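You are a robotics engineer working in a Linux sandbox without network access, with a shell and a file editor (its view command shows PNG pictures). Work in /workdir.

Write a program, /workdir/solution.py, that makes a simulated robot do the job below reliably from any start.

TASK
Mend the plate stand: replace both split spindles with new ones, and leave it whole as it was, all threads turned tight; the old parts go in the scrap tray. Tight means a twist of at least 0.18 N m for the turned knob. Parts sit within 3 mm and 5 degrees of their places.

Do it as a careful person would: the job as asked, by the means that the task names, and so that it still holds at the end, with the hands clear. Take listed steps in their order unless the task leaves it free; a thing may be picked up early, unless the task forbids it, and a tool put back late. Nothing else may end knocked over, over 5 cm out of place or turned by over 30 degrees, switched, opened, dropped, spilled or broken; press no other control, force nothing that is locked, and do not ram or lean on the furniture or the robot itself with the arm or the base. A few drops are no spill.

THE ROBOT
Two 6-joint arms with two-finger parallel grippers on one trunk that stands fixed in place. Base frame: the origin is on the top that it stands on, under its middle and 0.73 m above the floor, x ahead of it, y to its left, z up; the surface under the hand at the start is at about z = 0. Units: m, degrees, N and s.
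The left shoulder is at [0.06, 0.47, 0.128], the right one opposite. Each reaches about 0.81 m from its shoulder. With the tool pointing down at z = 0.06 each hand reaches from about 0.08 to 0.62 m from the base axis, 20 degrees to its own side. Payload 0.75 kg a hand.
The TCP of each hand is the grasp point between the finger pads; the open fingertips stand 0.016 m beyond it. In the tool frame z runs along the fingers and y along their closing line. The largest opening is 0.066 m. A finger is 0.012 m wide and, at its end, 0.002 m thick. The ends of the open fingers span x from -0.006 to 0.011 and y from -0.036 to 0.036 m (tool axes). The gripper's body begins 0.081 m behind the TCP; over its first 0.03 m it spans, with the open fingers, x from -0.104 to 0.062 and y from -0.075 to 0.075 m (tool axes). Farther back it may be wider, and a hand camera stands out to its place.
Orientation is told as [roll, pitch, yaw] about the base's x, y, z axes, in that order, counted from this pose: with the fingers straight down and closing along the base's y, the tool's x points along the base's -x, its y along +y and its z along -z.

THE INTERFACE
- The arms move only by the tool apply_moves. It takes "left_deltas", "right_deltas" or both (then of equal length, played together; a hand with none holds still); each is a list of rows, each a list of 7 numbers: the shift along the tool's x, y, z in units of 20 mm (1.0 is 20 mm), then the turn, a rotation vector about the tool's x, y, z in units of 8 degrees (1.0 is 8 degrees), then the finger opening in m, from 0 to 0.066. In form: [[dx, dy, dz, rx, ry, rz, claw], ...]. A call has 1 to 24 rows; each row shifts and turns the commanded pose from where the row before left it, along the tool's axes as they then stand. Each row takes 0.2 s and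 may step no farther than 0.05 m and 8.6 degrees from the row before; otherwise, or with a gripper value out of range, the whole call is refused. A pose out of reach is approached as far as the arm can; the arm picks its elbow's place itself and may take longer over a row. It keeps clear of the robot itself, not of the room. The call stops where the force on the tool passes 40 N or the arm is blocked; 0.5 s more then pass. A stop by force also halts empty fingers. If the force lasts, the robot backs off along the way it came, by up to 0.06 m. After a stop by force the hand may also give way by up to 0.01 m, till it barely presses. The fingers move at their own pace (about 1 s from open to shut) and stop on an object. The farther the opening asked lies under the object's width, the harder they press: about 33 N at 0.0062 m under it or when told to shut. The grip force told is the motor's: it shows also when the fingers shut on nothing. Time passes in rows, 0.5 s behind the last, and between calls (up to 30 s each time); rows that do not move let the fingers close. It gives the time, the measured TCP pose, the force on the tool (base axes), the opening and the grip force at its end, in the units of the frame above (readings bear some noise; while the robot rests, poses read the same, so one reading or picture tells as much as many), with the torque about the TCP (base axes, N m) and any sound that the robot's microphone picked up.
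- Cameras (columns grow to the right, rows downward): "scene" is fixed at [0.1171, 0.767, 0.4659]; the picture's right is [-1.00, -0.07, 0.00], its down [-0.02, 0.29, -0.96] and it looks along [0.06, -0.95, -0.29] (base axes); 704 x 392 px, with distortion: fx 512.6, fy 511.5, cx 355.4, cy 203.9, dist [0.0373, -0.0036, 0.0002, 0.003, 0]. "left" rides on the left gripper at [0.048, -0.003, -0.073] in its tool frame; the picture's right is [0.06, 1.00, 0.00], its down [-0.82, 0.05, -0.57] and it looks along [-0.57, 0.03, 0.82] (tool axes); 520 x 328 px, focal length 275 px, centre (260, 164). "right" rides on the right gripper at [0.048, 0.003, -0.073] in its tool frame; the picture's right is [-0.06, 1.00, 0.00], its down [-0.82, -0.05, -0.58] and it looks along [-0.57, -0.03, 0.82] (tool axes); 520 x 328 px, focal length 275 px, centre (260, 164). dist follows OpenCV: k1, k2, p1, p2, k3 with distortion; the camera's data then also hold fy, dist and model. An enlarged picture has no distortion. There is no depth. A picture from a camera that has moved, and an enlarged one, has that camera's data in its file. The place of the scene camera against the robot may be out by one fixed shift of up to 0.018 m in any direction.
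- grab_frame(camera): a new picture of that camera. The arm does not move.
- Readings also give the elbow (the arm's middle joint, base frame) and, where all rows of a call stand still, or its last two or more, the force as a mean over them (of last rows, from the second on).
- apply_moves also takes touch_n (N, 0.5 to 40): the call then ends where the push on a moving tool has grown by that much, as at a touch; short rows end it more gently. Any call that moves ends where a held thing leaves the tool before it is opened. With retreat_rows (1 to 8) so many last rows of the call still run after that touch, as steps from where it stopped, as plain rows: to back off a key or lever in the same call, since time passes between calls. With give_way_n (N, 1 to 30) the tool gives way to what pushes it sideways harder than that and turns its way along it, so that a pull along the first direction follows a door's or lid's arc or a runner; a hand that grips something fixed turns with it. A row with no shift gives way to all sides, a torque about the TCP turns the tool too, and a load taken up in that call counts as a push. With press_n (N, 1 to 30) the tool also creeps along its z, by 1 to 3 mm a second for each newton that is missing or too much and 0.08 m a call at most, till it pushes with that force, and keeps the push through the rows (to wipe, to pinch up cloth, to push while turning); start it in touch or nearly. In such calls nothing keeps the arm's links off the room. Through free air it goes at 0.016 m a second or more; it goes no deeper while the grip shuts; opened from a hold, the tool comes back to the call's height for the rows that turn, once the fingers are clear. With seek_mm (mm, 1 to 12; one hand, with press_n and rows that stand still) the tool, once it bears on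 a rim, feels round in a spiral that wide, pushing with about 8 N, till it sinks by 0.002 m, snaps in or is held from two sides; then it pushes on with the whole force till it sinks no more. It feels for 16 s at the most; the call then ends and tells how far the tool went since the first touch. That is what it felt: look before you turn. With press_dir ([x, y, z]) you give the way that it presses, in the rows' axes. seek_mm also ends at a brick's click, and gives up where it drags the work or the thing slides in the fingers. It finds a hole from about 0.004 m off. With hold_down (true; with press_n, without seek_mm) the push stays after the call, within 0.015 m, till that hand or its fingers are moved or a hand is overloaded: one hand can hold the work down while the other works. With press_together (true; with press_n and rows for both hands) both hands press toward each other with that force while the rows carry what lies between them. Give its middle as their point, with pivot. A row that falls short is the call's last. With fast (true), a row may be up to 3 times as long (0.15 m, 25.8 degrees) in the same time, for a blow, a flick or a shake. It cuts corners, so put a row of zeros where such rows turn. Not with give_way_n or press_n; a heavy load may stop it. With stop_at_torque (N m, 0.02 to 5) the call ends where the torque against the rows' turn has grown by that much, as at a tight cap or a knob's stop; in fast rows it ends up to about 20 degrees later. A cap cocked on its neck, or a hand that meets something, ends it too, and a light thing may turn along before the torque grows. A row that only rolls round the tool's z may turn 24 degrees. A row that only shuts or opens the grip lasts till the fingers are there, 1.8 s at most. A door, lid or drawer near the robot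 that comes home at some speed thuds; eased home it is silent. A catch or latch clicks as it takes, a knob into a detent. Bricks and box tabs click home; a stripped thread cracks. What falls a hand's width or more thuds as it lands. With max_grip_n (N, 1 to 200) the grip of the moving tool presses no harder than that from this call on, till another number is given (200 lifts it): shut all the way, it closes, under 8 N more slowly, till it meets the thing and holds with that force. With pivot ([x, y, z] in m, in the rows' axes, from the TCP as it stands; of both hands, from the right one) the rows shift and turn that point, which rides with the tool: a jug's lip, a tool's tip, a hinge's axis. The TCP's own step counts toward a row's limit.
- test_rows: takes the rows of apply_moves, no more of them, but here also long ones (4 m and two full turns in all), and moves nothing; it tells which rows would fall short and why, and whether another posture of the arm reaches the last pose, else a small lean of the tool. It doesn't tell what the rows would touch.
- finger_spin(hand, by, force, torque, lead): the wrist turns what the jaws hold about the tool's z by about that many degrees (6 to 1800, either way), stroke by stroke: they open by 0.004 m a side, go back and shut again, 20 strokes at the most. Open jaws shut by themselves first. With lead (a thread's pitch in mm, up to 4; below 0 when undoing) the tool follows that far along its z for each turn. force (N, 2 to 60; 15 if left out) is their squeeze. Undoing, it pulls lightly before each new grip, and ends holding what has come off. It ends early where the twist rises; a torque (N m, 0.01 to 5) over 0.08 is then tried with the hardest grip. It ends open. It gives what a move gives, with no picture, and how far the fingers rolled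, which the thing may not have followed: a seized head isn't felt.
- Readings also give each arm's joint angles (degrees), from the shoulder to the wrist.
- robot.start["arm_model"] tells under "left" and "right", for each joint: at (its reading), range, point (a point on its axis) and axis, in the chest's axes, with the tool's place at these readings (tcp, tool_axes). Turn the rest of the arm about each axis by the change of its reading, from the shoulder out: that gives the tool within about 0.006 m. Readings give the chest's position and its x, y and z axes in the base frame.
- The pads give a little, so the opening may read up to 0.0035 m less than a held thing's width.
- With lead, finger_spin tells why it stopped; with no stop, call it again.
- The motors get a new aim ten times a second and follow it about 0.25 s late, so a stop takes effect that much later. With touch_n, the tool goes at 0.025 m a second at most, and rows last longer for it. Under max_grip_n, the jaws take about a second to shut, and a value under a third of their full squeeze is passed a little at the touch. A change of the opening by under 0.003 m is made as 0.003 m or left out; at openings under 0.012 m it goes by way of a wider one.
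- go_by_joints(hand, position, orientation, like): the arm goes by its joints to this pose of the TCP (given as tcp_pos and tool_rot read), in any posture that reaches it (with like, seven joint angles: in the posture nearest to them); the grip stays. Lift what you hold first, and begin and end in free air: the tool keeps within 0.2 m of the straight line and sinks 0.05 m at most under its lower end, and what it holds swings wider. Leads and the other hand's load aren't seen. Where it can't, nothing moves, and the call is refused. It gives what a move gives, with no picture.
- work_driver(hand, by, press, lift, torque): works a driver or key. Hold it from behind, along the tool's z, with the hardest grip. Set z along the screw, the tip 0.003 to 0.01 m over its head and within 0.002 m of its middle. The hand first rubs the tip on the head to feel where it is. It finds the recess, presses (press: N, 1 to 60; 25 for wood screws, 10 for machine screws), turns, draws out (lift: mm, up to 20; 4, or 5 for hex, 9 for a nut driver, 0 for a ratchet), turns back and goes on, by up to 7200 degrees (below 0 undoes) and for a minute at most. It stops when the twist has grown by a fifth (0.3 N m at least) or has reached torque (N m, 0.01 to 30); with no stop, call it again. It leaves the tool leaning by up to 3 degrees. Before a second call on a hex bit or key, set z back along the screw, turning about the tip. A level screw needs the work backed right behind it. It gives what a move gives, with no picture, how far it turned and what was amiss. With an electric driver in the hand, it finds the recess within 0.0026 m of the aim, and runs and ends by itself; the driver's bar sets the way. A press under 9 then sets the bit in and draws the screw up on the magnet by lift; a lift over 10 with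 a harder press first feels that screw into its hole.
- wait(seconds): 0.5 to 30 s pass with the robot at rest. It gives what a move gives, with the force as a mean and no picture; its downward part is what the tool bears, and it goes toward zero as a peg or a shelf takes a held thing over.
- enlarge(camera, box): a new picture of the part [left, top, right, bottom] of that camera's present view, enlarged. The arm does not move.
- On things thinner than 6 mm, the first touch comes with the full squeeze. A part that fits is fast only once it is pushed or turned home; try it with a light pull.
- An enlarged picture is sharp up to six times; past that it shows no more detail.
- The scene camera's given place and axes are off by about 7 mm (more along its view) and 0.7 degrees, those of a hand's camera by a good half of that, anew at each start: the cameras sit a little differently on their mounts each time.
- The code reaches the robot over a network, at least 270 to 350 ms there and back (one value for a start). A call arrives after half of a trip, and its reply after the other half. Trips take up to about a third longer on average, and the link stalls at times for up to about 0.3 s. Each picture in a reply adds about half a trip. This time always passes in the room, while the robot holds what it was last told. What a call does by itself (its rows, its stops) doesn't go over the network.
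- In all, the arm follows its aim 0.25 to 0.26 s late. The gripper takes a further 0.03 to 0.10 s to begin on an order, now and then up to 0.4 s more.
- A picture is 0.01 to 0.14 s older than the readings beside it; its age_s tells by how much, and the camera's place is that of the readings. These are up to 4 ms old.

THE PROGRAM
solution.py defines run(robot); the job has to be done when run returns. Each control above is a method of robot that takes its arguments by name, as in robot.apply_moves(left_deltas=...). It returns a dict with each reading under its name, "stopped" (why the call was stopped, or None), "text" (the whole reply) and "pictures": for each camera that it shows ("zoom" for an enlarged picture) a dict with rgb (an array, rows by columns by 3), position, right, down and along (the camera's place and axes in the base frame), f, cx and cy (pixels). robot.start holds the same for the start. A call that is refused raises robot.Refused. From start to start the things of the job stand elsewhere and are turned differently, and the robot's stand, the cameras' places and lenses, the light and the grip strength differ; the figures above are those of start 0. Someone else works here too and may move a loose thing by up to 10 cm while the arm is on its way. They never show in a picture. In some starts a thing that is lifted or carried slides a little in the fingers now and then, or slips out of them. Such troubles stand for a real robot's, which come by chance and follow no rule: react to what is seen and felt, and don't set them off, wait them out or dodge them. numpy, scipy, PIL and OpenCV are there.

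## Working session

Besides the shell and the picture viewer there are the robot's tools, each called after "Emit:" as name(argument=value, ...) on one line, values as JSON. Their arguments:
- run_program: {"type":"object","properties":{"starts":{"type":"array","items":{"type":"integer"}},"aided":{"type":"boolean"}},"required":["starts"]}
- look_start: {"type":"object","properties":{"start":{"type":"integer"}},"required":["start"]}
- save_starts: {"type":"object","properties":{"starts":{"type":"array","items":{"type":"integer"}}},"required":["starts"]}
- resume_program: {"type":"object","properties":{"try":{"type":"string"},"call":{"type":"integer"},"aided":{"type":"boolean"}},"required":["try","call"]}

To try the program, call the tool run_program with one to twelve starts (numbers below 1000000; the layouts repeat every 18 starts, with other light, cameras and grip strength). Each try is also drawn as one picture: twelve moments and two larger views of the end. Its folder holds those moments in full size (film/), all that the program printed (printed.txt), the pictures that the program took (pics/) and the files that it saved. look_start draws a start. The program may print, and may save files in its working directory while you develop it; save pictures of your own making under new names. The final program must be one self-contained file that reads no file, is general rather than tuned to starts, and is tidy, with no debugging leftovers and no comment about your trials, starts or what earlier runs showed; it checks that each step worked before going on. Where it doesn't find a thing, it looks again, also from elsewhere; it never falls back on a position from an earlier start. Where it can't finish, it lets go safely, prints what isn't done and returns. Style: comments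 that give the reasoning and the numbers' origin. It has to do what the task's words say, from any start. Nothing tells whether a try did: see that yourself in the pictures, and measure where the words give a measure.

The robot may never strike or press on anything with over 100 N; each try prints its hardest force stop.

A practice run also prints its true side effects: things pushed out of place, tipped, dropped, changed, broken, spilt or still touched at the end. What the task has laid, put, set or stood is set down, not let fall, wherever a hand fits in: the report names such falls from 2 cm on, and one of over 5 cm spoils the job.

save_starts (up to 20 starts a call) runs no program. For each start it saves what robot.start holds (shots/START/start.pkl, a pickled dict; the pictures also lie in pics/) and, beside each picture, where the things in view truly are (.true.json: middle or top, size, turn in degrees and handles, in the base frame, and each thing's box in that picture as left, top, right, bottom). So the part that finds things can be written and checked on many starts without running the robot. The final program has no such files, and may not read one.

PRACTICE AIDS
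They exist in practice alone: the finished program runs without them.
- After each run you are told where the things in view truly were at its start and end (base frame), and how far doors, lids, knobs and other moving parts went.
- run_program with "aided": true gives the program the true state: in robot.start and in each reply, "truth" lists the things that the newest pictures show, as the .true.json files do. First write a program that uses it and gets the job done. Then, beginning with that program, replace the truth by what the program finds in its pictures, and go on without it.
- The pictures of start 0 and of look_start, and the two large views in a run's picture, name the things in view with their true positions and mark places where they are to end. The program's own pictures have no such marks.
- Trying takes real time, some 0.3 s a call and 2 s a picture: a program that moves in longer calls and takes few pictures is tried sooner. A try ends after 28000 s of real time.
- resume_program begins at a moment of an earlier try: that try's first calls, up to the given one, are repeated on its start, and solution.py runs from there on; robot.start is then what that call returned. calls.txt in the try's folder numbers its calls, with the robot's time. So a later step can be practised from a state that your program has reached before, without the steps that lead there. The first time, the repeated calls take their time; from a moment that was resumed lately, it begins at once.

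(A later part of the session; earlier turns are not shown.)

```bash
cd /workdir; cat dev/src/a_geometry.py dev/src/b_filter.py dev/src/c_shapes.py
```

```text
import itertools

import cv2
import numpy as np
from scipy.spatial.transform import Rotation

MM, DEG = 0.001, np.pi / 180
X, Y, Z = np.eye(3)


class Trouble(Exception):
    """A step did not work. It is tried again a few times, from a new look at things."""


class Slipped(Trouble):
    """What a hand held has left its fingers."""


# ---------------------------------------------------------------- geometry
# Poses are 4 x 4 matrices. Most functions take stacks of them, so that many can be weighed at once.

def turn(axis, angle):
    """Rotation about coordinate axis 0, 1 or 2."""
    c, s = np.cos(angle), np.sin(angle)
    R = np.zeros(np.shape(angle) + (3, 3))
    i, j = (axis + 1) % 3, (axis + 2) % 3
    R[..., axis, axis] = 1
    R[..., i, i] = R[..., j, j] = c
    R[..., j, i], R[..., i, j] = s, -s
    return R


def rot(vector):
    return cv2.Rodrigues(np.array(vector, float))[0]


def rotvec(R):
    return Rotation.from_matrix(R).as_rotvec()


def pose(p=(0, 0, 0), R=np.eye(3)):
    T = np.zeros(np.broadcast_shapes(np.shape(p)[:-1], R.shape[:-2]) + (4, 4))
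    T[..., :3, :3], T[..., :3, 3], T[..., 3, 3] = R, p, 1
    return T


def flat(x, y, yaw, z=0):
    return pose(np.stack(np.broadcast_arrays(x, y, z), -1), turn(2, yaw))


def inv(T):
    return np.linalg.inv(T)


def apply(T, points):
    return np.asarray(points) @ T[:3, :3].T + T[:3, 3]


def raised(T, height):
    return pose(height * Z) @ T


def unit(v):
    return v / (np.linalg.norm(v, axis=-1, keepdims=True) + 1e-12)


def heading(v):
    return np.arctan2(v[..., 1], v[..., 0])


def angle(a, b):
    return np.arccos(np.clip(unit(a) @ unit(b), -1, 1))


def apart(A, B):
    """Distance and angle between two poses."""
    return np.linalg.norm(A[:3, 3] - B[:3, 3]), np.linalg.norm(rotvec(A[:3, :3].T @ B[:3, :3]))


def between(A, B, t):
    R = A[:3, :3] @ rot(t * rotvec(A[:3, :3].T @ B[:3, :3]))
    return pose((1 - t) * A[:3, 3] + t * B[:3, 3], R)


def adjoint(T):
    """Maps a small shift and turn in the frame T to one about the world's origin."""
    R = T[:3, :3]
    return np.block([[R, np.cross(T[:3, 3], R.T).T], [np.zeros((3, 3)), R]])


def spread(shift, tilt):
    """Six standard deviations from mm and degrees, each one number or three."""
    return np.r_[np.broadcast_to(shift, 3) * MM, np.broadcast_to(tilt, 3) * DEG]


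DOWN = np.diag([-1., 1, -1])        # the tool's axes at roll, pitch and yaw 0


def tool_pose(p, yaw, tilt=0, roll=0):
    """The fingers point down, and by `tilt` towards the heading `yaw`."""
    return pose(p, turn(2, yaw) @ turn(1, -tilt) @ turn(0, roll) @ DOWN)


# -------------------------------------------------------------- kinematics
# Link sizes as robot.start["arm_model"] gives them. The upper arm is cranked.
UPPER, FORE, HAND, CRANK = 0.30594, 0.3, 0.1997, 11.31 * DEG


def chain(q):
    """Elbow, wrist and the link rotations in the shoulder's frame."""
    q = np.moveaxis(np.asarray(q), -1, 0)
    A = turn(2, q[0])
    elbow = (A @ turn(1, q[1] + CRANK))[..., 2] * UPPER
    B = A @ turn(1, q[1] + q[2])
    C = B @ turn(2, q[3]) @ turn(1, q[4])
    return elbow, elbow + B[..., 2] * FORE, A, B, C @ turn(2, q[5]), C


def forward(q):
    _, wrist, _, _, D, _ = chain(q)
    return pose(wrist + D[..., 2] * HAND, D)


def inverse(T):
    """The elbow-up joint angles for a tool pose in the shoulder's frame; NaN where it is too far."""
    w = T[..., :3, 3] - T[..., :3, 2] * HAND
    d = np.linalg.norm(w, axis=-1)
    d = np.where((0.05 < d) & (d < UPPER + FORE), d, np.nan)
    swing, lean = heading(w), np.arccos(w[..., 2] / d)
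    upper = lean - np.arccos((UPPER**2 + d * d - FORE**2) / (2 * UPPER * d)) - CRANK
    fore = lean + np.arccos((FORE**2 + d * d - UPPER**2) / (2 * FORE * d))
    M = turn(1, -fore) @ turn(2, -swing) @ T[..., :3, :3]
    return np.stack([swing, upper, fore - upper, heading(M[..., 2]), np.arccos(np.clip(M[..., 2, 2], -1, 1)),
                     np.arctan2(M[..., 2, 1], -M[..., 2, 0])], -1)


def joint_axes(q):
    """Each joint's axis and a point on it."""
    elbow, wrist, A, B, D, C = chain(q)
    return (np.array([Z, A[:, 1], A[:, 1], B[:, 2], C[:, 1], D[:, 2]]),
            np.array([0 * Z, 0 * Z, elbow, wrist, wrist, wrist]))


def weight_torque(q):
    """Torque of the links' weight on each joint; rough masses do, as the give is estimated."""
    axes, points = joint_axes(q)
    hand = points[3] + chain(q)[4] @ [-0.015, 0, 0.07]
    torque = np.zeros(6)
    for last, mass, at in ((1, 0.8, points[2] / 2), (2, 0.6, (points[2] + points[3]) / 2), (5, 0.9, hand)):
        torque[:last + 1] += (axes * np.cross(at - points, -9.81 * mass * Z)).sum(1)[:last + 1]
    return torque


# -------------------------------------------------------------- estimation
# The readings are millimetres and degrees off, and the tenons need better than a millimetre.
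# So one Kalman filter holds the errors of both arms and all cameras together with the poses
# of all things, and every picture refines all of them. Its z = 0 is the table top.

class Filter:
    SIZE = 160

    def __init__(self):
        self.P = np.zeros((self.SIZE, self.SIZE))
        self.frames, self.used = [], 0

    def claim(self, frame, sigma):
        k = slice(self.used, self.used + len(sigma))
        self.used = k.stop
        self.P[k, k] = np.diag(sigma**2)
        self.frames.append(frame)
        return k

    def root(self):
        """S with S S' = P: errors are S z with z of unit spread."""
        value, vector = np.linalg.eigh(self.P)
        keep = value > 1e-14
        return vector[:, keep] * np.sqrt(value[keep])

    def correct(self, dx):
        for frame in self.frames:
            frame.correct(dx[frame.k])

    def save(self):
        return self.P.copy(), [(f.parent, f.local.copy()) for f in self.frames]

    def restore(self, saved):
        self.P = saved[0].copy()
        for frame, (parent, local) in zip(self.frames, saved[1]):
            frame.parent, frame.local = parent, local.copy()


class Frame:
    """An uncertain pose `local` in its parent frame (None is the table)."""

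    def __init__(self, filter_, parent, local, sigma):
        self.filter, self.parent, self.local = filter_, parent, local
        self.k = filter_.claim(self, sigma)

    @property
    def T(self):
        return self.local if self.parent is None else self.parent.T @ self.local

    @property
    def p(self):
        return self.T[:3, 3]

    def jacobian(self):
        """How the frame moves in the world with each of the filter's errors."""
        A = np.zeros((6, Filter.SIZE)) if self.parent is None else self.parent.jacobian()
        A[:, self.k] += adjoint(self.T)
        return A

    def correct(self, dx):
        self.local = self.local @ pose(dx[:3], rot(dx[3:]))

    def loosen(self, sigma, about=None):
        """It may have moved by so much, along and about its own axes or those of the world pose `about`."""
        A = np.eye(len(sigma)) if about is None else adjoint(inv(self.T) @ about)
        self.filter.P[self.k, self.k] += A * sigma**2 @ A.T

    def doubt(self, other, point):
        """The covariance of where a world point on this frame lies against another frame."""
        A = self.jacobian() - other.jacobian()
        J = A[:3] + np.cross(A[3:].T, point).T
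        return J @ self.filter.P @ J.T

    def put(self, parent, local, sigma):
        """Forget what was known of this pose and start from a new one."""
        self.parent, self.local = parent, local
        self.filter.P[self.k, :] = self.filter.P[:, self.k] = 0
        self.loosen(sigma)

    def attach(self, parent):
        """Ride on another frame from now on, with all that is known kept."""
        T, A = self.T, self.jacobian()
        if parent is not None:
            A = A - parent.jacobian()
        M = np.eye(Filter.SIZE)
        M[self.k] = adjoint(inv(T)) @ A
        self.filter.P = M @ self.filter.P @ M.T
        self.parent, self.local = parent, T if parent is None else inv(parent.T) @ T


class Joints(Frame):
    """An arm's chain. `local` holds each joint's zero error, and its give in rad per N m."""

    def __init__(self, filter_, shoulder):
        sigma = np.array([2, 2, 2, 2, 2, 2, 0, 0.4, 0.4, 1, 1, 0]) * DEG
        super().__init__(filter_, shoulder, np.zeros(12), sigma)
        self.q = np.zeros(6)

    def true(self, q):
        return q + self.local[:6] + self.local[6:] * weight_torque(q)

    def reading(self, q_true):
        q = q_true - self.local[:6]
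        for _ in range(2):
            q = q + q_true - self.true(q)
        return q

    @property
    def T(self):
        return self.parent.T @ forward(self.true(self.q))

    def jacobian(self):
        axes, points = joint_axes(self.true(self.q))
        J = adjoint(self.parent.T) @ np.vstack([np.cross(points, axes).T, axes.T])
        A = self.parent.jacobian()
        A[:, self.k] += np.hstack([J, J * weight_torque(self.q)])
        return A

    def correct(self, dx):
        self.local = self.local + dx


# ------------------------------------------------------------------ shapes

class Thing(Frame):
    """A rigid thing of boxes (two corners) and lathe-turned parts (x, y, profile of r and z), in mm."""

    def __init__(self, filter_, name, boxes=(), lathes=()):
        super().__init__(filter_, None, np.eye(4), np.zeros(6))
        self.name, self.known = name, False
        self.boxes = np.array(boxes, float).reshape(-1, 2, 3) * MM
        self.lathes = [(np.array([x, y]) * MM, np.array(p, float) * MM) for x, y, p in lathes]
        hulls = [[[*(o - p[:, 0].max()), p[0, 1]], [*(o + p[:, 0].max()), p[-1, 1]]] for o, p in self.lathes]
        self.hulls = np.concatenate([self.boxes, np.reshape(hulls, (-1, 2, 3))])
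        self.lo, self.hi = self.hulls[:, 0].min(0), self.hulls[:, 1].max(0)

    def put(self, parent, local, sigma):
        super().put(parent, local, sigma)
        self.known = True

    @property
    def middle(self):
        return apply(self.T, (self.lo + self.hi) / 2)

    def corners(self):
        return np.array(list(itertools.product(*zip(self.lo, self.hi))))

    def outline(self, eye, step):
        """Points on the edges that face `eye`, `step` rad apart, each with its tangent, its outward
        normal and whether it borders on the background. All in the thing's own frame."""
        parts = []

        def add(points, tangents, normals, rim=True):
            parts.append(np.column_stack([points, *(np.broadcast_to(a, points.shape) for a in (tangents, normals)),
                                          np.full(len(points), rim)]))

        def along(length, distance):
            n = max(1, int(length / distance / step))
            return (np.arange(n) + 0.5) / n

        for box, a, i, j in itertools.product(self.boxes, range(3), (0, 1), (0, 1)):
            u, v = (a + 1) % 3, (a + 2) % 3
            faces = (eye[u] > box[i, u]) == i, (eye[v] > box[j, v]) == j
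            if any(faces):
                p, normal = box.mean(0), np.zeros(3)
                p[u], p[v], normal[u], normal[v] = box[i, u], box[j, v], 2 * i - 1, 2 * j - 1
                length = box[1, a] - box[0, a]
                t = along(length, np.linalg.norm(p - eye)) - 0.5
                add(p + np.outer(t * length, np.eye(3)[a]), np.eye(3)[a], normal, not all(faces))
        for o, profile in self.lathes:
            rho, phi = np.hypot(*(eye[:2] - o)) + 1e-9, heading(eye[:2] - o)
            distance = np.hypot(rho, eye[2] - profile[:, 1].mean())
            runs = np.diff(profile, axis=0)
            slopes = unit(runs)
            for i, ((r, z), (dr, dz)) in enumerate(zip(profile, slopes)):
                grazing = (dz * r - dr * (z - eye[2])) / (dz * rho + 1e-12)
                if abs(grazing) < 1:                        # the two silhouette lines of this cone
                    rz = profile[i] + np.outer(along(np.hypot(*runs[i]), distance), runs[i])
                    for a in (phi + np.arccos(grazing), phi - np.arccos(grazing)):
                        out = np.array([np.cos(a), np.sin(a)])
                        add(np.column_stack([o + rz[:, :1] * out, rz[:, 1]]), [*(out * dr), dz], [*(out * dz), -dr])
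                if i and r > 0 and slopes[i - 1, 0] * dz > slopes[i - 1, 1] * dr:   # a convex rim
                    a = phi + 2 * np.pi * along(2 * np.pi * r, distance * 0.8)
                    seen = [s[1] * (rho * np.cos(a - phi) - r) > s[0] * (eye[2] - z) for s in slopes[i - 1:i + 1]]
                    a = a[seen[0] != seen[1]]
                    out, s = np.column_stack([np.cos(a), np.sin(a), 0 * a]), slopes[i - 1] + slopes[i]
                    add([*o, z] + r * out, np.cross(Z, out), out * s[1] - Z * s[0])
        parts = np.vstack(parts)
        return parts[:, :3], parts[:, 3:6], parts[:, 6:9], parts[:, 9] > 0

    def hides(self, eye, points, grow=-0.3 * MM):
        """Which of the points (own frame) the thing covers as seen from `eye`."""
        d = points - eye
        d[abs(d) < 1e-9] = 1e-9
        hidden = np.zeros(len(d), bool)

        def crosses(box, rays):
            t0, t1 = (box[0] - grow - eye) / rays, (box[1] + grow - eye) / rays
            enter, leave = np.minimum(t0, t1).max(1), np.maximum(t0, t1).min(1)
            return (enter < leave) & (enter < 1) & (leave > 0)

        for box in self.boxes:
            hidden |= crosses(box, d)
        for (o, profile), hull in zip(self.lathes, self.hulls[len(self.boxes):]):
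            near = np.flatnonzero(crosses(hull, d))
            e, rays = eye[:2] - o, d[near]
            levels = np.linspace(profile[0, 1] + 2e-4, profile[-1, 1] - 2e-4, 24)
            closest = -(rays[:, :2] @ e) / (rays[:, :2]**2).sum(1)
            t = np.clip(np.column_stack([closest, (levels - eye[2]) / rays[:, 2:]]), 0, 1)
            r = np.interp(eye[2] + t * rays[:, 2:], profile[:, 1], profile[:, 0], -1, -1)
            hidden[near] |= (np.hypot(e[0] + t * rays[:, :1], e[1] + t * rays[:, 1:2]) < r + grow).any(1)
        return hidden

    def distance(self, points, T=None):
        """Distance of world points from the thing, below zero inside it."""
        p = apply(inv(self.T if T is None else T), points)[..., None, :]
        out, n = np.maximum(self.hulls[:, 0] - p, p - self.hulls[:, 1]), len(self.boxes)
        low, high = self.hulls[n:, 0, :2], self.hulls[n:, 1, :2]        # turned parts count as cylinders
        out[..., n:, 0] = np.linalg.norm(p[..., :2] - (low + high) / 2, axis=-1) - (high - low)[:, 0] / 2
        out[..., n:, 1] = -1
        return (np.linalg.norm(np.maximum(out, 0), axis=-1) + np.minimum(out.max(-1), 0)).min(-1)

    def balls(self):
        """A row of balls (x, y, z, r) that stands for a slim thing when it is carried."""
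        size = self.hi - self.lo
        r, axis = np.sort(size)[1] / 2, np.eye(3)[size.argmax()]
        steps = np.linspace(-1, 1, int(size.max() / r / 1.5) + 1) * (size.max() / 2 - r)
        return np.column_stack([(self.lo + self.hi) / 2 + np.outer(steps, axis), np.full(len(steps), r)])


# Sizes in mm, measured from close pictures. The stand's x runs along it, y from front to back.
ROW_Y, POST_X, HOLE_X = -45, (-118, 118), (-70.5, -23.5, 23.5, 70.5)
SEAT_Z, BASE_Z, RAIL_Z, KNOB_Z, STUD_Z = 22, 36, 156, 176, 188
POST = [(0, 36), (10.5, 36), (10.5, 52), (8, 57), (10.3, 63), (8.3, 71), (10, 96), (8.3, 121), (10.3, 129), (8, 135),
        (10.5, 140), (10.5, 156), (0, 156)]
STUD = [(0, 156), (3, 156), (3, 188), (0, 188)]
DOWEL = [(0, 36), (5.5, 36), (5.5, 101), (0, 101)]
STAND = dict(
    boxes=[[(-140, -65, 12), (140, -25, 36)], [(-140, 25, 12), (140, 65, 36)], [(-126, -75, 0), (-102.5, 75, 12)],
           [(102.5, -75, 0), (126, 75, 12)], [(-135, 33.4, 101), (135, 57, 115)]],
    lathes=[(x, ROW_Y, part) for x in POST_X for part in (POST, STUD)]
    + [(x, 45, DOWEL) for x in (-117.5, *HOLE_X, 117.5)])
RAIL = dict(boxes=[[(-135, -13, 0), (135, 13, 20)]])
KNOB = dict(lathes=[(0, 0, [(0, 0), (11, 0), (11, 4), (8.5, 8), (14.5, 14), (14.5, 26.3), (8, 33), (0, 35)])])
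HALF_SPINDLE = [(0, 0), (3, 0), (4, 1.5), (4, 14), (6.5, 14), (6.5, 22), (4.8, 26), (6.2, 31), (5, 37), (6.5, 64)]
SPINDLE = dict(lathes=[(0, 0, HALF_SPINDLE + [(r, 148 - z) for r, z in HALF_SPINDLE[::-1]])])
BLOCK = dict(boxes=[[(-25, -50, 0), (25, 50, 22)]])
TRAY = dict(boxes=[[(-42.5, -95, 0), (42.5, 95, 4)], [(-42.5, -95, 0), (-39.5, 95, 30)], [(39.5, -95, 0), (42.5, 95, 30)],
                   [(-42.5, -95, 0), (42.5, -92, 30)], [(-42.5, 92, 0), (42.5, 95, 30)]])
LEAFLET = dict(boxes=[[(-210, -97, 0), (210, 97, 265)]])
```

```bash
cd /workdir; cat dev/src/d_vision.py dev/src/e_arm.py
```

```text
# ------------------------------------------------------------------ vision

# A finger's outline in the tool's frame (mm; y counts from the pad), measured in the hand's own
# pictures: up the near outer edge, over the tip and down the far inner edge. Then its knuckle.
FINGER = np.array([(16.75, 19.15, -25), (8.16, 1.69, 16.61), (8.16, 0.08, 16.61), (-1.68, 0, 16.45),
                   (-15.55, 3.82, -22)])
KNUCKLE = np.array([(31, 4, -46), (31, 80, -46)])
# Relative changes of red, green and blue become one of brightness and two of hue, so that the light
# does not matter. The woods differ little in hue, so hue counts more.
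TONES = np.array([(1 / 3, 3, 0), (1 / 3, -3, 2), (1 / 3, 0, -2)], np.float32)


def finger(points, gap, side):
    return (points * MM + [0, gap / 2, 0]) * [1, side, 1]


class View:
    """One picture, with the frame of the camera that took it."""

    def __init__(self, picture, camera):
        self.camera, self.rgb, self.f = camera, picture["rgb"], picture["f"]
        self.centre = np.array([picture["cx"], picture["cy"]]) - 0.5
        self.size = np.array(self.rgb.shape[1::-1])
        if "dist" in picture:
            def matrix(fy):
                return np.array([[self.f, 0, self.centre[0]], [0, fy, self.centre[1]], [0, 0, 1]])
            self.rgb = cv2.undistort(self.rgb, matrix(picture["fy"]), np.array(picture["dist"]), None, matrix(self.f))
        self.smooth = cv2.GaussianBlur(self.rgb.astype(np.float32), (0, 0), 0.7) + 12
        self.mask = np.zeros(self.rgb.shape[:2], np.uint8)      # the hand's own fingers
        self.balls = np.zeros((0, 4))                           # arms that may stand in the way
        self.T = camera.T

    def pixels(self, points):
        p = (np.asarray(points) - self.T[:3, 3]) @ self.T[:3, :3]
        return p[..., :2] / np.maximum(p[..., 2:], 1e-3) * self.f + self.centre

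    def rays(self, pixels):
        d = (np.asarray(pixels, float) - self.centre) / self.f
        return unit(np.concatenate([d, np.ones_like(d[..., :1])], -1) @ self.T[:3, :3].T)

    def mask_fingers(self, tool, gap):
        for side in (-1, 1):
            blade = self.pixels(apply(tool, finger(FINGER, gap, side)))
            knuckle = self.pixels(apply(tool, finger(KNUCKLE, gap, side)))
            far = blade[4] + 2 * (blade[4] - blade[3])
            for shape in ([*blade[:4], far], [blade[0], *knuckle, [knuckle[1, 0], far[1]], far]):
                cv2.fillPoly(self.mask, [np.clip(shape, -3e4, 3e4).astype(np.int32)], 1)
        self.mask = cv2.dilate(self.mask, np.ones((9, 9)))

    def inside(self, u, border=3):
        return (u > border).all(-1) & (u < self.size - 1 - border).all(-1)

    def visible(self, points, things):
        u = self.pixels(points)
        free = self.inside(u)
        free[free] = self.mask[u[free, 1].astype(int), u[free, 0].astype(int)] == 0
        eye = self.T[:3, 3]
        if len(self.balls):
            d, c = points[free] - eye, self.balls[:, :3] - eye
            t = np.clip(d @ c.T / (d * d).sum(1)[:, None], 0, 1)
            free[free] = (np.linalg.norm(t[..., None] * d[:, None] - c, axis=2) > self.balls[:, 3]).all(1)
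        for thing in things:
            back = inv(thing.T)
            free[free] = ~thing.hides(apply(back, eye), apply(back, points[free]))
        return free

    def edges(self, things, others, step=5):
        """Where the things' edges should show: world points, pixels, normals and the thing's number."""
        self.T, parts = self.camera.T, []
        for number, thing in enumerate(things):
            T = thing.T
            points, tangents, normals, rim = thing.outline(apply(inv(T), self.T[:3, 3]), step / self.f)
            parts.append(np.column_stack([apply(T, points), tangents @ T[:3, :3].T, normals @ T[:3, :3].T, rim,
                                          np.full(len(rim), number)]))
        parts = np.vstack(parts)
        parts = parts[self.visible(parts[:, :3], {*things, *others})]
        return self.project(parts[:, :3], parts[:, 3:6], parts[:, 6:9]) + (parts[:, 10].astype(int),)

    def project(self, points, tangents, normals):
        u = self.pixels(points)
        n = unit((self.pixels(points + 1e-4 * tangents) - u)[..., ::-1] * 1e4 * [1, -1])
        outward = ((self.pixels(points + 1e-4 * normals) - u) * n).sum(-1, keepdims=True) >= 0
        return points, u, np.where(outward, n, -n)

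    def steps_across(self, u, n, reach):
        """The steps in tone within `reach` pixels along the normals: offsets, strengths, tone changes."""
        k, rgb = np.arange(-reach - 2, reach + 3), 0
        for aside in (-1.5, 0, 1.5):
            at = ((u + aside * n[:, ::-1] * [1, -1])[:, None] + k[:, None] * n[:, None]).astype(np.float32)
            rgb += cv2.remap(self.smooth, at[..., 0], at[..., 1], cv2.INTER_LINEAR, borderMode=cv2.BORDER_REPLICATE)
        slope, level = (rgb[:, 2:] - rgb[:, :-2]) / 2, rgb[:, 2:-2]
        changes = [s / level @ TONES for s in (slope[:, :-2], slope[:, 1:-1], slope[:, 2:])]
        a, b, c = np.linalg.norm(changes, axis=-1)
        offsets = k[2:-2] + np.clip(0.5 * (a - c) / np.minimum(a - 2 * b + c, -1e-9), -0.5, 0.5)
        return offsets, np.where((b >= a) & (b > c), b, 0), changes[1]

    def sensitivity(self, points, n):
        """Pixels along the normal per small world shift and turn of the points."""
        R = self.T[:3, :3]
        p = (points - self.T[:3, 3]) @ R
        J = (np.column_stack([n, -(n * p[:, :2]).sum(1) / p[:, 2]]) * (self.f / p[:, 2:])) @ R.T
        return np.hstack([J, np.cross(points, J)])

    def edge_maps(self):
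        """For eight directions, how much an edge that runs that way stands out near each pixel."""
        if not hasattr(self, "maps"):
            tones = np.log(self.smooth) @ TONES
            gx, gy = cv2.Sobel(tones, -1, 1, 0) / 8, cv2.Sobel(tones, -1, 0, 1) / 8
            total, maps = (gx**2 + gy**2).sum(2), []
            for a in np.arange(8) * np.pi / 8:
                share = ((gx * np.cos(a) + gy * np.sin(a))**2).sum(2) / (total + 1e-9)
                m = (share**3 * total / (total + 0.04**2)).astype(np.float32)
                m = cv2.GaussianBlur(cv2.dilate(m, np.ones((3, 3))), (0, 0), 1.5)
                m -= cv2.blur(m, (21, 21))
                m[self.mask > 0] = m[[0, -1]] = m[:, [0, -1]] = 0
                maps.append(m)
            self.maps = np.array(maps)
        return self.maps

    def support(self, u, n):
        """Sum of the edge maps over the last axis of pixels and normals."""
        way = np.round(np.arctan2(n[..., 1], n[..., 0]) * 8 / np.pi).astype(int) % 8
        u = np.clip(np.round(u), 0, self.size - 1).astype(int)
        return self.edge_maps()[way, u[..., 1], u[..., 0]].sum(-1)


def match(offsets, strength, H, z, sigma):
    """Softly pair edge points with the steps in the picture and solve for the whitened errors `z`."""
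    dz = np.zeros_like(z)
    for _ in range(5):
        fit = strength * np.exp(-0.5 * ((offsets - (H @ dz)[:, None]) / sigma)**2)
        total = fit.sum(1)
        target, weight = (fit * offsets).sum(1) / (total + 1e-9), total / (total + 0.15)
        # Neighbouring points on an edge err alike, so each counts as half a measurement.
        weighted = H.T * weight * 0.5 / sigma**2
        information = weighted @ H + np.eye(len(z))
        dz = np.linalg.solve(information, weighted @ target - z)
    return dz, information, weight


def calibrate_camera(view, tool, gap):
    """Find how a hand's camera sits on its mount from the outline of the dark fingers."""
    filter_ = tool.filter
    S = filter_.root()
    z = np.zeros(S.shape[1])
    for reach, sigma in ((36, 16), (24, 9), (14, 5), (8, 2.5), (4, 1.2), (3, 0.7), (3, 0.6)):
        view.T, parts = view.camera.T, []
        for side, (i, count, start, end) in itertools.product((-1, 1), ((0, 20, .3, .97), (2, 5, .2, .8), (3, 24, .03, .95))):
            a, b = apply(tool.T, finger(FINGER[i:i + 2], gap, side))
            outward = tool.T[:3, :3] @ ([1, side, 0] if i == 0 else [0, -side, 0])
            parts.append(view.project(a + np.outer(np.linspace(start, end, count), b - a), b - a, outward))
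        points, u, n = map(np.vstack, zip(*parts))
        points, u, n = (a[view.inside(u)] for a in (points, u, n))
        offsets, strength, slope = view.steps_across(u, n, reach)
        strength = np.where(slope[..., 0] > 0, strength, 0)**2
        H = view.sensitivity(points, n) @ (tool.jacobian() - view.camera.jacobian()) @ S
        dz, information, weight = match(offsets, strength / (strength + 0.1**2), H, z, sigma)
        z += dz
        filter_.correct(S @ dz)
    filter_.P = S @ np.linalg.solve(information, S.T)
    return weight.mean()


def align(view, things, others, S, rng):
    """Where the filter is too unsure to pair edges one by one: draw likely errors, keep those under
    which the edges lie best on the picture's, and draw again around them."""
    points, u, n, owner = view.edges(things, others, step=7)
    if len(u) < 8:
        return np.zeros(S.shape[1])
    H, camera = np.zeros((len(u), 2, S.shape[1])), view.camera.jacobian()
    for number, thing in enumerate(things):
        mine, A = owner == number, (thing.jacobian() - camera) @ S
        for axis in (0, 1):
            H[mine, axis] = view.sensitivity(points[mine], np.tile(np.eye(2)[axis], (mine.sum(), 1))) @ A
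    U, size, V = np.linalg.svd(H.reshape(2 * len(u), -1) / np.sqrt(len(u)), full_matrices=False)
    keep = size > 0.8                                   # the errors that move the edges by about a pixel
    if size[0] < 2:
        return np.zeros(S.shape[1])
    modes = (U * size)[:, keep].T * np.sqrt(len(u))
    best, reach = np.zeros((1, keep.sum())), np.full(keep.sum(), 1.3)
    for count in (6000, 2400, 1600, 1000, 600):
        draws = best[rng.integers(len(best), size=count)] + rng.normal(size=(count, keep.sum())) * reach
        draws = np.vstack([best, draws])
        score = np.concatenate([view.support(u + (d @ modes).reshape(len(d), -1, 2), n)
                                for d in np.array_split(draws, 8)]) / len(u) - 0.002 * (draws**2).sum(1)
        best = draws[np.argsort(-score)[:count // 100]]
        reach = np.minimum(reach * 0.75, count / 1000 / size[keep])
    return V[keep].T @ best[0]


def fit_edges(view, things, others, rng):
    """Refine the filter until the things' edges lie on the picture's. Returns, for each thing, how
    many of its edge points should show and the share of them that was found."""
    filter_ = view.camera.filter
    S = filter_.root()
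    z = align(view, things, others, S, rng)
    filter_.correct(S @ z)
    for sigma in (3.5, 2.2, 1.4, 0.9, 0.9):
        points, u, n, owner = view.edges(things, others)
        if len(u) < 8:
            return {thing: (0, 0) for thing in things}
        offsets, strength, _ = view.steps_across(u, n, int(2.2 * sigma + 2))
        J, camera = view.sensitivity(points, n), view.camera.jacobian()
        H = np.zeros((len(u), len(z)))
        for number, thing in enumerate(things):
            H[owner == number] = J[owner == number] @ ((thing.jacobian() - camera) @ S)
        dz, information, weight = match(offsets, strength**2 / (strength**2 + 0.025**2), H, z, sigma)
        z += dz
        filter_.correct(S @ dz)
    filter_.P = S @ np.linalg.solve(information, S.T)
    view.T, view.surprise = view.camera.T, np.linalg.norm(z)
    return {thing: ((owner == k).sum(), weight[owner == k].sum() / max(1, (owner == k).sum()))
            for k, thing in enumerate(things)}


# ------------------------------------------------------------------- an arm

OPEN = 0.066
# Balls (x, y, z, r in mm, tool frame) that cover a finger, y from its pad, and the gripper's body.
FINGER_BALLS = np.array([(1, 2, 13, 3.5), (6, 2, 13, 3.5), (-2, 4, 3, 5.5), (7, 4, 3, 5.5), (-5, 7, -9, 7.5), (8, 7, -9, 7.5),
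                         (-7, 11, -23, 10), (9, 11, -23, 10), (-8, 14, -42, 16), (14, 14, -42, 16), (6, 12, -62, 26)])
BODY_BALLS = np.array([(x, y, -104, 24) for x in (-82, -50, -18, 12, 40) for y in (-52, -17, 17, 52)]
                      + [(48, 0, -80, 14), (-70, 0, -140, 35), (0, 0, -150, 48), (0, 0, -200, 45)])


def camera_pose(picture):
    axes = np.column_stack([picture["right"], picture["down"], picture["along"]])
    return pose(picture["position"], Rotation.from_matrix(axes).as_matrix())


class Lag:
    """How far each joint rests from its command: an offset, a sag with the links' weight, and friction
    against the way it last moved. Learnt as the arm moves, from values seen on small test steps."""
    SCATTER = np.array([0.09, 0.11, 0.13, 0.1, 0.15, 0.14]) * DEG      # the joints stick and slip by this much

    def __init__(self):
        self.mean = np.array([(0, 0, 0.28), (0, -0.14, 0.5), (0, -0.17, 0.48), (0, 0, 0.15), (0, 0, 0.2), (0, 0, 0.3)]) * DEG
        self.P = np.tile(np.diag([0.5, 0.1, 0.12])**2, (6, 1, 1)) * DEG**2

    @staticmethod
    def terms(q, way):
        return np.column_stack([np.ones(6), weight_torque(q), way])

    def __call__(self, q, way):
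        return (self.terms(q, way) * self.mean).sum(1)

    def learn(self, q, way, lag, travel):
        """Returns the offsets found: by so much the command is not where it was believed to be."""
        self.P[:, 0, 0] += (0.01 * travel)**2 + (0.02 * DEG)**2
        h = self.terms(q, way)
        Ph = np.einsum("jab,jb->ja", self.P, h)
        gain = Ph / ((h * Ph).sum(1) + self.SCATTER**2)[:, None] * abs(way)[:, None]
        self.mean += gain * (lag - self(q, way))[:, None]
        self.P -= gain[:, :, None] * Ph[:, None, :]
        offsets, self.mean[:, 0] = self.mean[:, 0].copy(), 0
        return offsets

    def forget_offsets(self):
        self.P[:, 0, 0] += (0.5 * DEG)**2


class Arm:
    """Moves one hand to true poses. It plans in the joints, where friction and sag can be undone."""

    def __init__(self, world, name):
        self.world, self.robot, self.name = world, world.robot, name
        side = 1 if name == "left" else -1
        self.shoulder = pose((0.06, 0.47 * side, 0.128))
        # Joint ranges with a margin. The first joint meets the trunk at 78 degrees inwards, and an
        # upper arm that leans far back may touch the room behind the shoulder.
        swing = (-76.5, 65) if side > 0 else (-65, 76.5)
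        self.limits = np.array([swing, (-40, 67), (18, 165), (-170, 170), (12, 123), (-170, 170)]).T * DEG
        self.base = Frame(world.filter, None, self.shoulder, spread(4, 1))
        self.joints = Joints(world.filter, self.base)
        self.tool = Frame(world.filter, self.joints, np.eye(4), np.zeros(6))    # what the model misses here
        self.lag = Lag()
        self.held, self.grip = None, OPEN
        self.read(self.robot.start)
        mount = inv(self.reading) @ camera_pose(self.robot.start["pictures"][name])
        self.camera = Frame(world.filter, self.tool, mount, spread((3, 3, 5), 0.3))
        self.anchor()

    @property
    def T(self):
        return self.tool.T

    @property
    def q_true(self):
        return self.joints.true(self.q)

    def read(self, reply):
        def value(key):
            return np.array(reply[f"{self.name}_{key}"])
        R = Rotation.from_euler("xyz", value("tool_rot"), degrees=True).as_matrix() @ DOWN
        self.reading = pose(value("tcp_pos"), R)
        self.gap, self.squeeze = float(value("finger_gap")), float(value("grip_force"))
        self.force, self.torque = value("ft_force"), value("ft_torque")
        self.q = inverse(inv(self.shoulder) @ self.reading)
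        # What the arm's model misses (0.7 mm, 0.3 degrees) changes as the joints move, over some 15 degrees.
        kept = np.exp(-np.linalg.norm(self.q - self.joints.q) / (15 * DEG))
        P, k = self.world.filter.P, self.tool.k
        P[k, :] *= kept
        P[:, k] *= kept
        self.tool.local = between(np.eye(4), self.tool.local, kept)
        self.tool.loosen(spread(0.7, 0.3) * np.sqrt(1 - kept**2))
        self.joints.q = self.q

    def solve(self, T):
        """The true joint angles for a true tool pose."""
        return inverse(inv(self.base.T) @ T @ inv(self.tool.local))

    def slack(self, q):
        """How far true joint angles keep from their limits; below zero out of reach."""
        read = q - self.joints.local[:6]
        return np.nan_to_num(np.minimum(read - self.limits[0], self.limits[1] - read).min(-1), nan=-1)

    def balls(self, q, gap, load=()):
        """World balls (..., n, 4) that cover the arm at true joint angles `q`, with `load` in its hand."""
        fingers = [(FINGER_BALLS * MM + [0, gap / 2, 0, 0]) * [1, side, 1, 1] for side in (-1, 1)]
        hand = np.vstack([*fingers, BODY_BALLS * MM, np.reshape(load, (-1, 4))])
        elbow, wrist, _, _, D, _ = chain(q)
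        points = wrist[..., None, :] + (hand[:, :3] + HAND * Z) @ np.swapaxes(D, -1, -2)
        links = [elbow * t for t in (0.6, 0.8, 1)] + [elbow + (wrist - elbow) * t for t in (0.2, 0.4, 0.6, 0.8)]
        points = apply(self.base.T, np.concatenate([points, np.stack(links, -2)], -2))
        radii = np.r_[hand[:, 3], [0.045] * len(links)]
        return np.concatenate([points, np.broadcast_to(radii[:, None], points.shape[:-1] + (1,))], -1)

    def load(self, thing=None, grasp=None):
        """The balls of a thing held with `grasp` (its pose in the tool's frame); by default of what is held."""
        if thing is None:
            if self.held is None:
                return ()
            thing, grasp = self.held, self.held.local
        balls = thing.balls()
        return np.column_stack([apply(grasp, balls[:, :3]), balls[:, 3]])

    def send(self, rows, **options):
        """Returns whether all rows ran."""
        for i in range(0, len(rows), 24):
            reply = self.robot.apply_moves(**{f"{self.name}_deltas": rows[i:i + 24]}, **options)
            ran = not reply["stopped"] and "short" not in reply["text"]
            self.world.read(reply)
            if not ran:
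                self.anchor()
            self.world.check_grips()
            if not ran:
                return False
        return True

    def row(self, before):
        step = inv(before) @ forward(self.command)
        return np.r_[step[:3, 3] / 0.02, rotvec(step[:3, :3]) / (8 * DEG), self.grip].tolist()

    def play(self, path, touching=False, **options):
        """Send joint readings to pass through, one a row, each with the lag added that it will meet.
        While `touching` something, the joints' lag tells of the push and is not learnt from.
        Returns whether all rows ran."""
        start, rows, way = self.q, [], np.zeros(6)
        for q in path:
            moves = abs(q - self.aim) > 0.03 * DEG
            way, self.aim = np.where(moves, np.sign(q - self.aim), way), np.where(moves, q, self.aim)
            before = forward(self.command)
            self.command = self.aim + self.lag(self.aim, way)
            rows.append(self.row(before))
        self.resting = False
        if not self.send(rows, **options):
            return False
        if not touching:
            self.command = self.command - self.lag.learn(self.q, way, self.command - self.q, np.linalg.norm(self.q - start))
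            self.aim = self.q
        return True

    def anchor(self):
        """At the start and after a stop, the command is only known from the readings."""
        self.aim, self.command, self.resting = self.q, self.q + self.lag(self.q, np.zeros(6)), True
        self.lag.forget_offsets()

    def rows(self, corners, step):
        """Joint readings along straight joint-space legs, close enough for one row each."""
        path = []
        for a, b in zip(corners, corners[1:]):
            fine = [forward(q) for q in np.linspace(a, b, 9)]
            size = np.max([apart(A, B) for A, B in zip(fine, fine[1:])], 0) * 8
            path += list(np.linspace(a, b, int(max(size[0] / step, size[1] / (5.5 * DEG))) + 2)[1:])
        return [self.joints.reading(q) for q in path]

    def line(self, T, step=0.02, **options):
        """Move the tool straight to a true pose."""
        start = self.T
        distance, turned = apart(start, T)
        count = int(max(distance / step, turned / (5.5 * DEG))) + 1
        path = self.solve(np.array([between(start, T, t) for t in np.arange(1, count + 1) / count]))
        if self.slack(path).min() < -1.5 * DEG:
            raise Trouble(f"the {self.name} hand cannot reach that far")
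        return self.play([self.joints.reading(q) for q in path], **options)

    def settle(self, T, tolerance=0.6 * MM, points=((0, 0, 0),), tries=8):
        """Creep up on a true pose until the `points` (tool frame) are within the tolerance; height counts
        half. Each joint that moves scatters anew, so only those are moved that are worth it."""
        for attempt in range(tries + 1):
            A, at = self.joints.jacobian()[:, self.joints.k][:, :6], apply(self.T, points)
            weight = np.array([1, 1, 0.5]) / np.sqrt(len(at))
            J = np.vstack([(A[:3] + np.cross(A[3:].T, p).T) * weight[:, None] for p in at] + [0.04 * A[3:]])
            miss = np.r_[((apply(T, points) - at) * weight).ravel(), 0.04 * rotvec(T[:3, :3] @ self.T[:3, :3].T)]
            if np.linalg.norm(miss) < tolerance or attempt == tries:
                return np.linalg.norm(miss)
            options = []
            for used in map(np.array, itertools.islice(itertools.product((False, True), repeat=6), 1, None)):
                step = np.zeros(6)
                step[used] = np.linalg.lstsq(J[:, used], miss, rcond=None)[0]
                options.append((((miss - J @ step)**2).sum() + 0.5 * ((J * Lag.SCATTER * used)**2).sum(), step))
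            self.play([self.q + min(options, key=lambda o: o[0])[1]])

    def rest(self, grip=None):
        """Put the command in the middle of the joints' friction; at its edge the arm creeps by up to
        0.5 mm a second. Then open or shut the fingers, if asked."""
        if self.resting and grip in (None, self.grip):
            return
        before, self.aim = forward(self.command), self.q
        self.command = self.q + self.lag(self.q, np.zeros(6))
        rows = [self.row(before)]
        if grip is not None:
            self.grip = grip
            rows.append(self.row(forward(self.command)))
        self.send(rows)
        self.resting = True

    def roll(self, by, **options):
        """Turn the last joint alone; rows that only roll may take 24 degrees."""
        count = int(abs(by) / (23 * DEG)) + 1
        self.command = self.command + [0, 0, 0, 0, 0, by]
        ran = self.send([[0, 0, 0, 0, 0, by / count / (8 * DEG), self.grip]] * count, **options)
        self.aim = self.q
        return ran

    def room(self, T, gap, load=(), ignore=()):
        """How good true tool poses are, in m: the arm's clearance, or 3 mm for each degree that the
        joints keep from their limits if that is less. Below zero a pose cannot be taken."""
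        q = self.solve(T).reshape(-1, 6)
        room = self.slack(q) * 3 * MM / DEG
        for some in np.array_split(np.flatnonzero(room > 0), (room > 0).sum() // 400 + 1):
            if len(some):
                room[some] = np.minimum(room[some], self.world.clearance(self, q[some], gap, load, ignore))
        return room.reshape(T.shape[:-2])

    def travel(self, T, margin=0.025):
        """Go round everything that is known to a true pose."""
        for _ in range(3):
            goal = self.solve(T)
            if self.slack(goal) < -1.5 * DEG:
                raise Trouble(f"the {self.name} hand cannot reach that place")
            if self.play(self.rows(self.route(goal, margin), 0.03 if self.held else 0.038)):
                return
        raise Trouble(f"the {self.name} arm is held up on its way")

    def route(self, goal, margin):
        """Corners of a free path in the joints: two random trees grow together, then shortcuts are taken."""
        start, rng, load, gap = self.q_true, self.world.rng, self.load(), max(self.gap, self.grip)
        weights = np.array([0.5, 0.5, 0.4, 0.2, 0.25, 0.12])          # about m of travel per rad
        ends = np.array([start, goal])
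        room = self.world.clearance(self, ends, gap, load)

        def free(a, b):
            q = np.linspace(a, b, int(np.linalg.norm((a - b) * weights) / 0.012) + 2)
            # Close to its two ends a path need be no freer than they are.
            away = np.linalg.norm((q[:, None] - ends) * weights, axis=2)
            need = np.minimum(margin, (room - 0.002 + 0.15 * away).min(1))
            return (self.world.clearance(self, q, gap, load) >= need).all()

        path, trees = [start, goal], ([[start]], [[goal]])
        for attempt in itertools.count():
            if attempt == 0 and free(start, goal):
                return path
            if attempt > 600:
                raise Trouble(f"no free way for the {self.name} arm")
            mine, other = trees[attempt % 2], trees[1 - attempt % 2]
            branch = mine[rng.integers(len(mine))]
            q = branch[-1] + rng.normal(size=6) * rng.uniform(0.02, 0.1) / weights + [0, -0.1, -0.05, 0, 0, 0]
            q = np.clip(q, *(self.limits + self.joints.local[:6]))
            if free(branch[-1], q):
                mine.append(branch + [q])
                nearest = min(other, key=lambda b: np.linalg.norm((b[-1] - q) * weights))
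                if free(q, nearest[-1]):
                    path = (mine[-1] + nearest[::-1])[::-1 if attempt % 2 else 1]
                    break
        for _ in range(40):
            s = np.sort(rng.uniform(0, len(path) - 1, 2))
            i, j = s.astype(int)
            a, b = (path[k] + (t - k) * (path[k + 1] - path[k]) for k, t in zip((i, j), s))
            if i < j and free(a, b):
                path = path[:i + 1] + [a, b] + path[j + 1:]
        corners = [start]
        while len(path) > 1:
            path = path[next((k for k in range(len(path) - 1, 1, -1) if free(path[0], path[k])), 1):]
            corners.append(path[0])
        return corners
```

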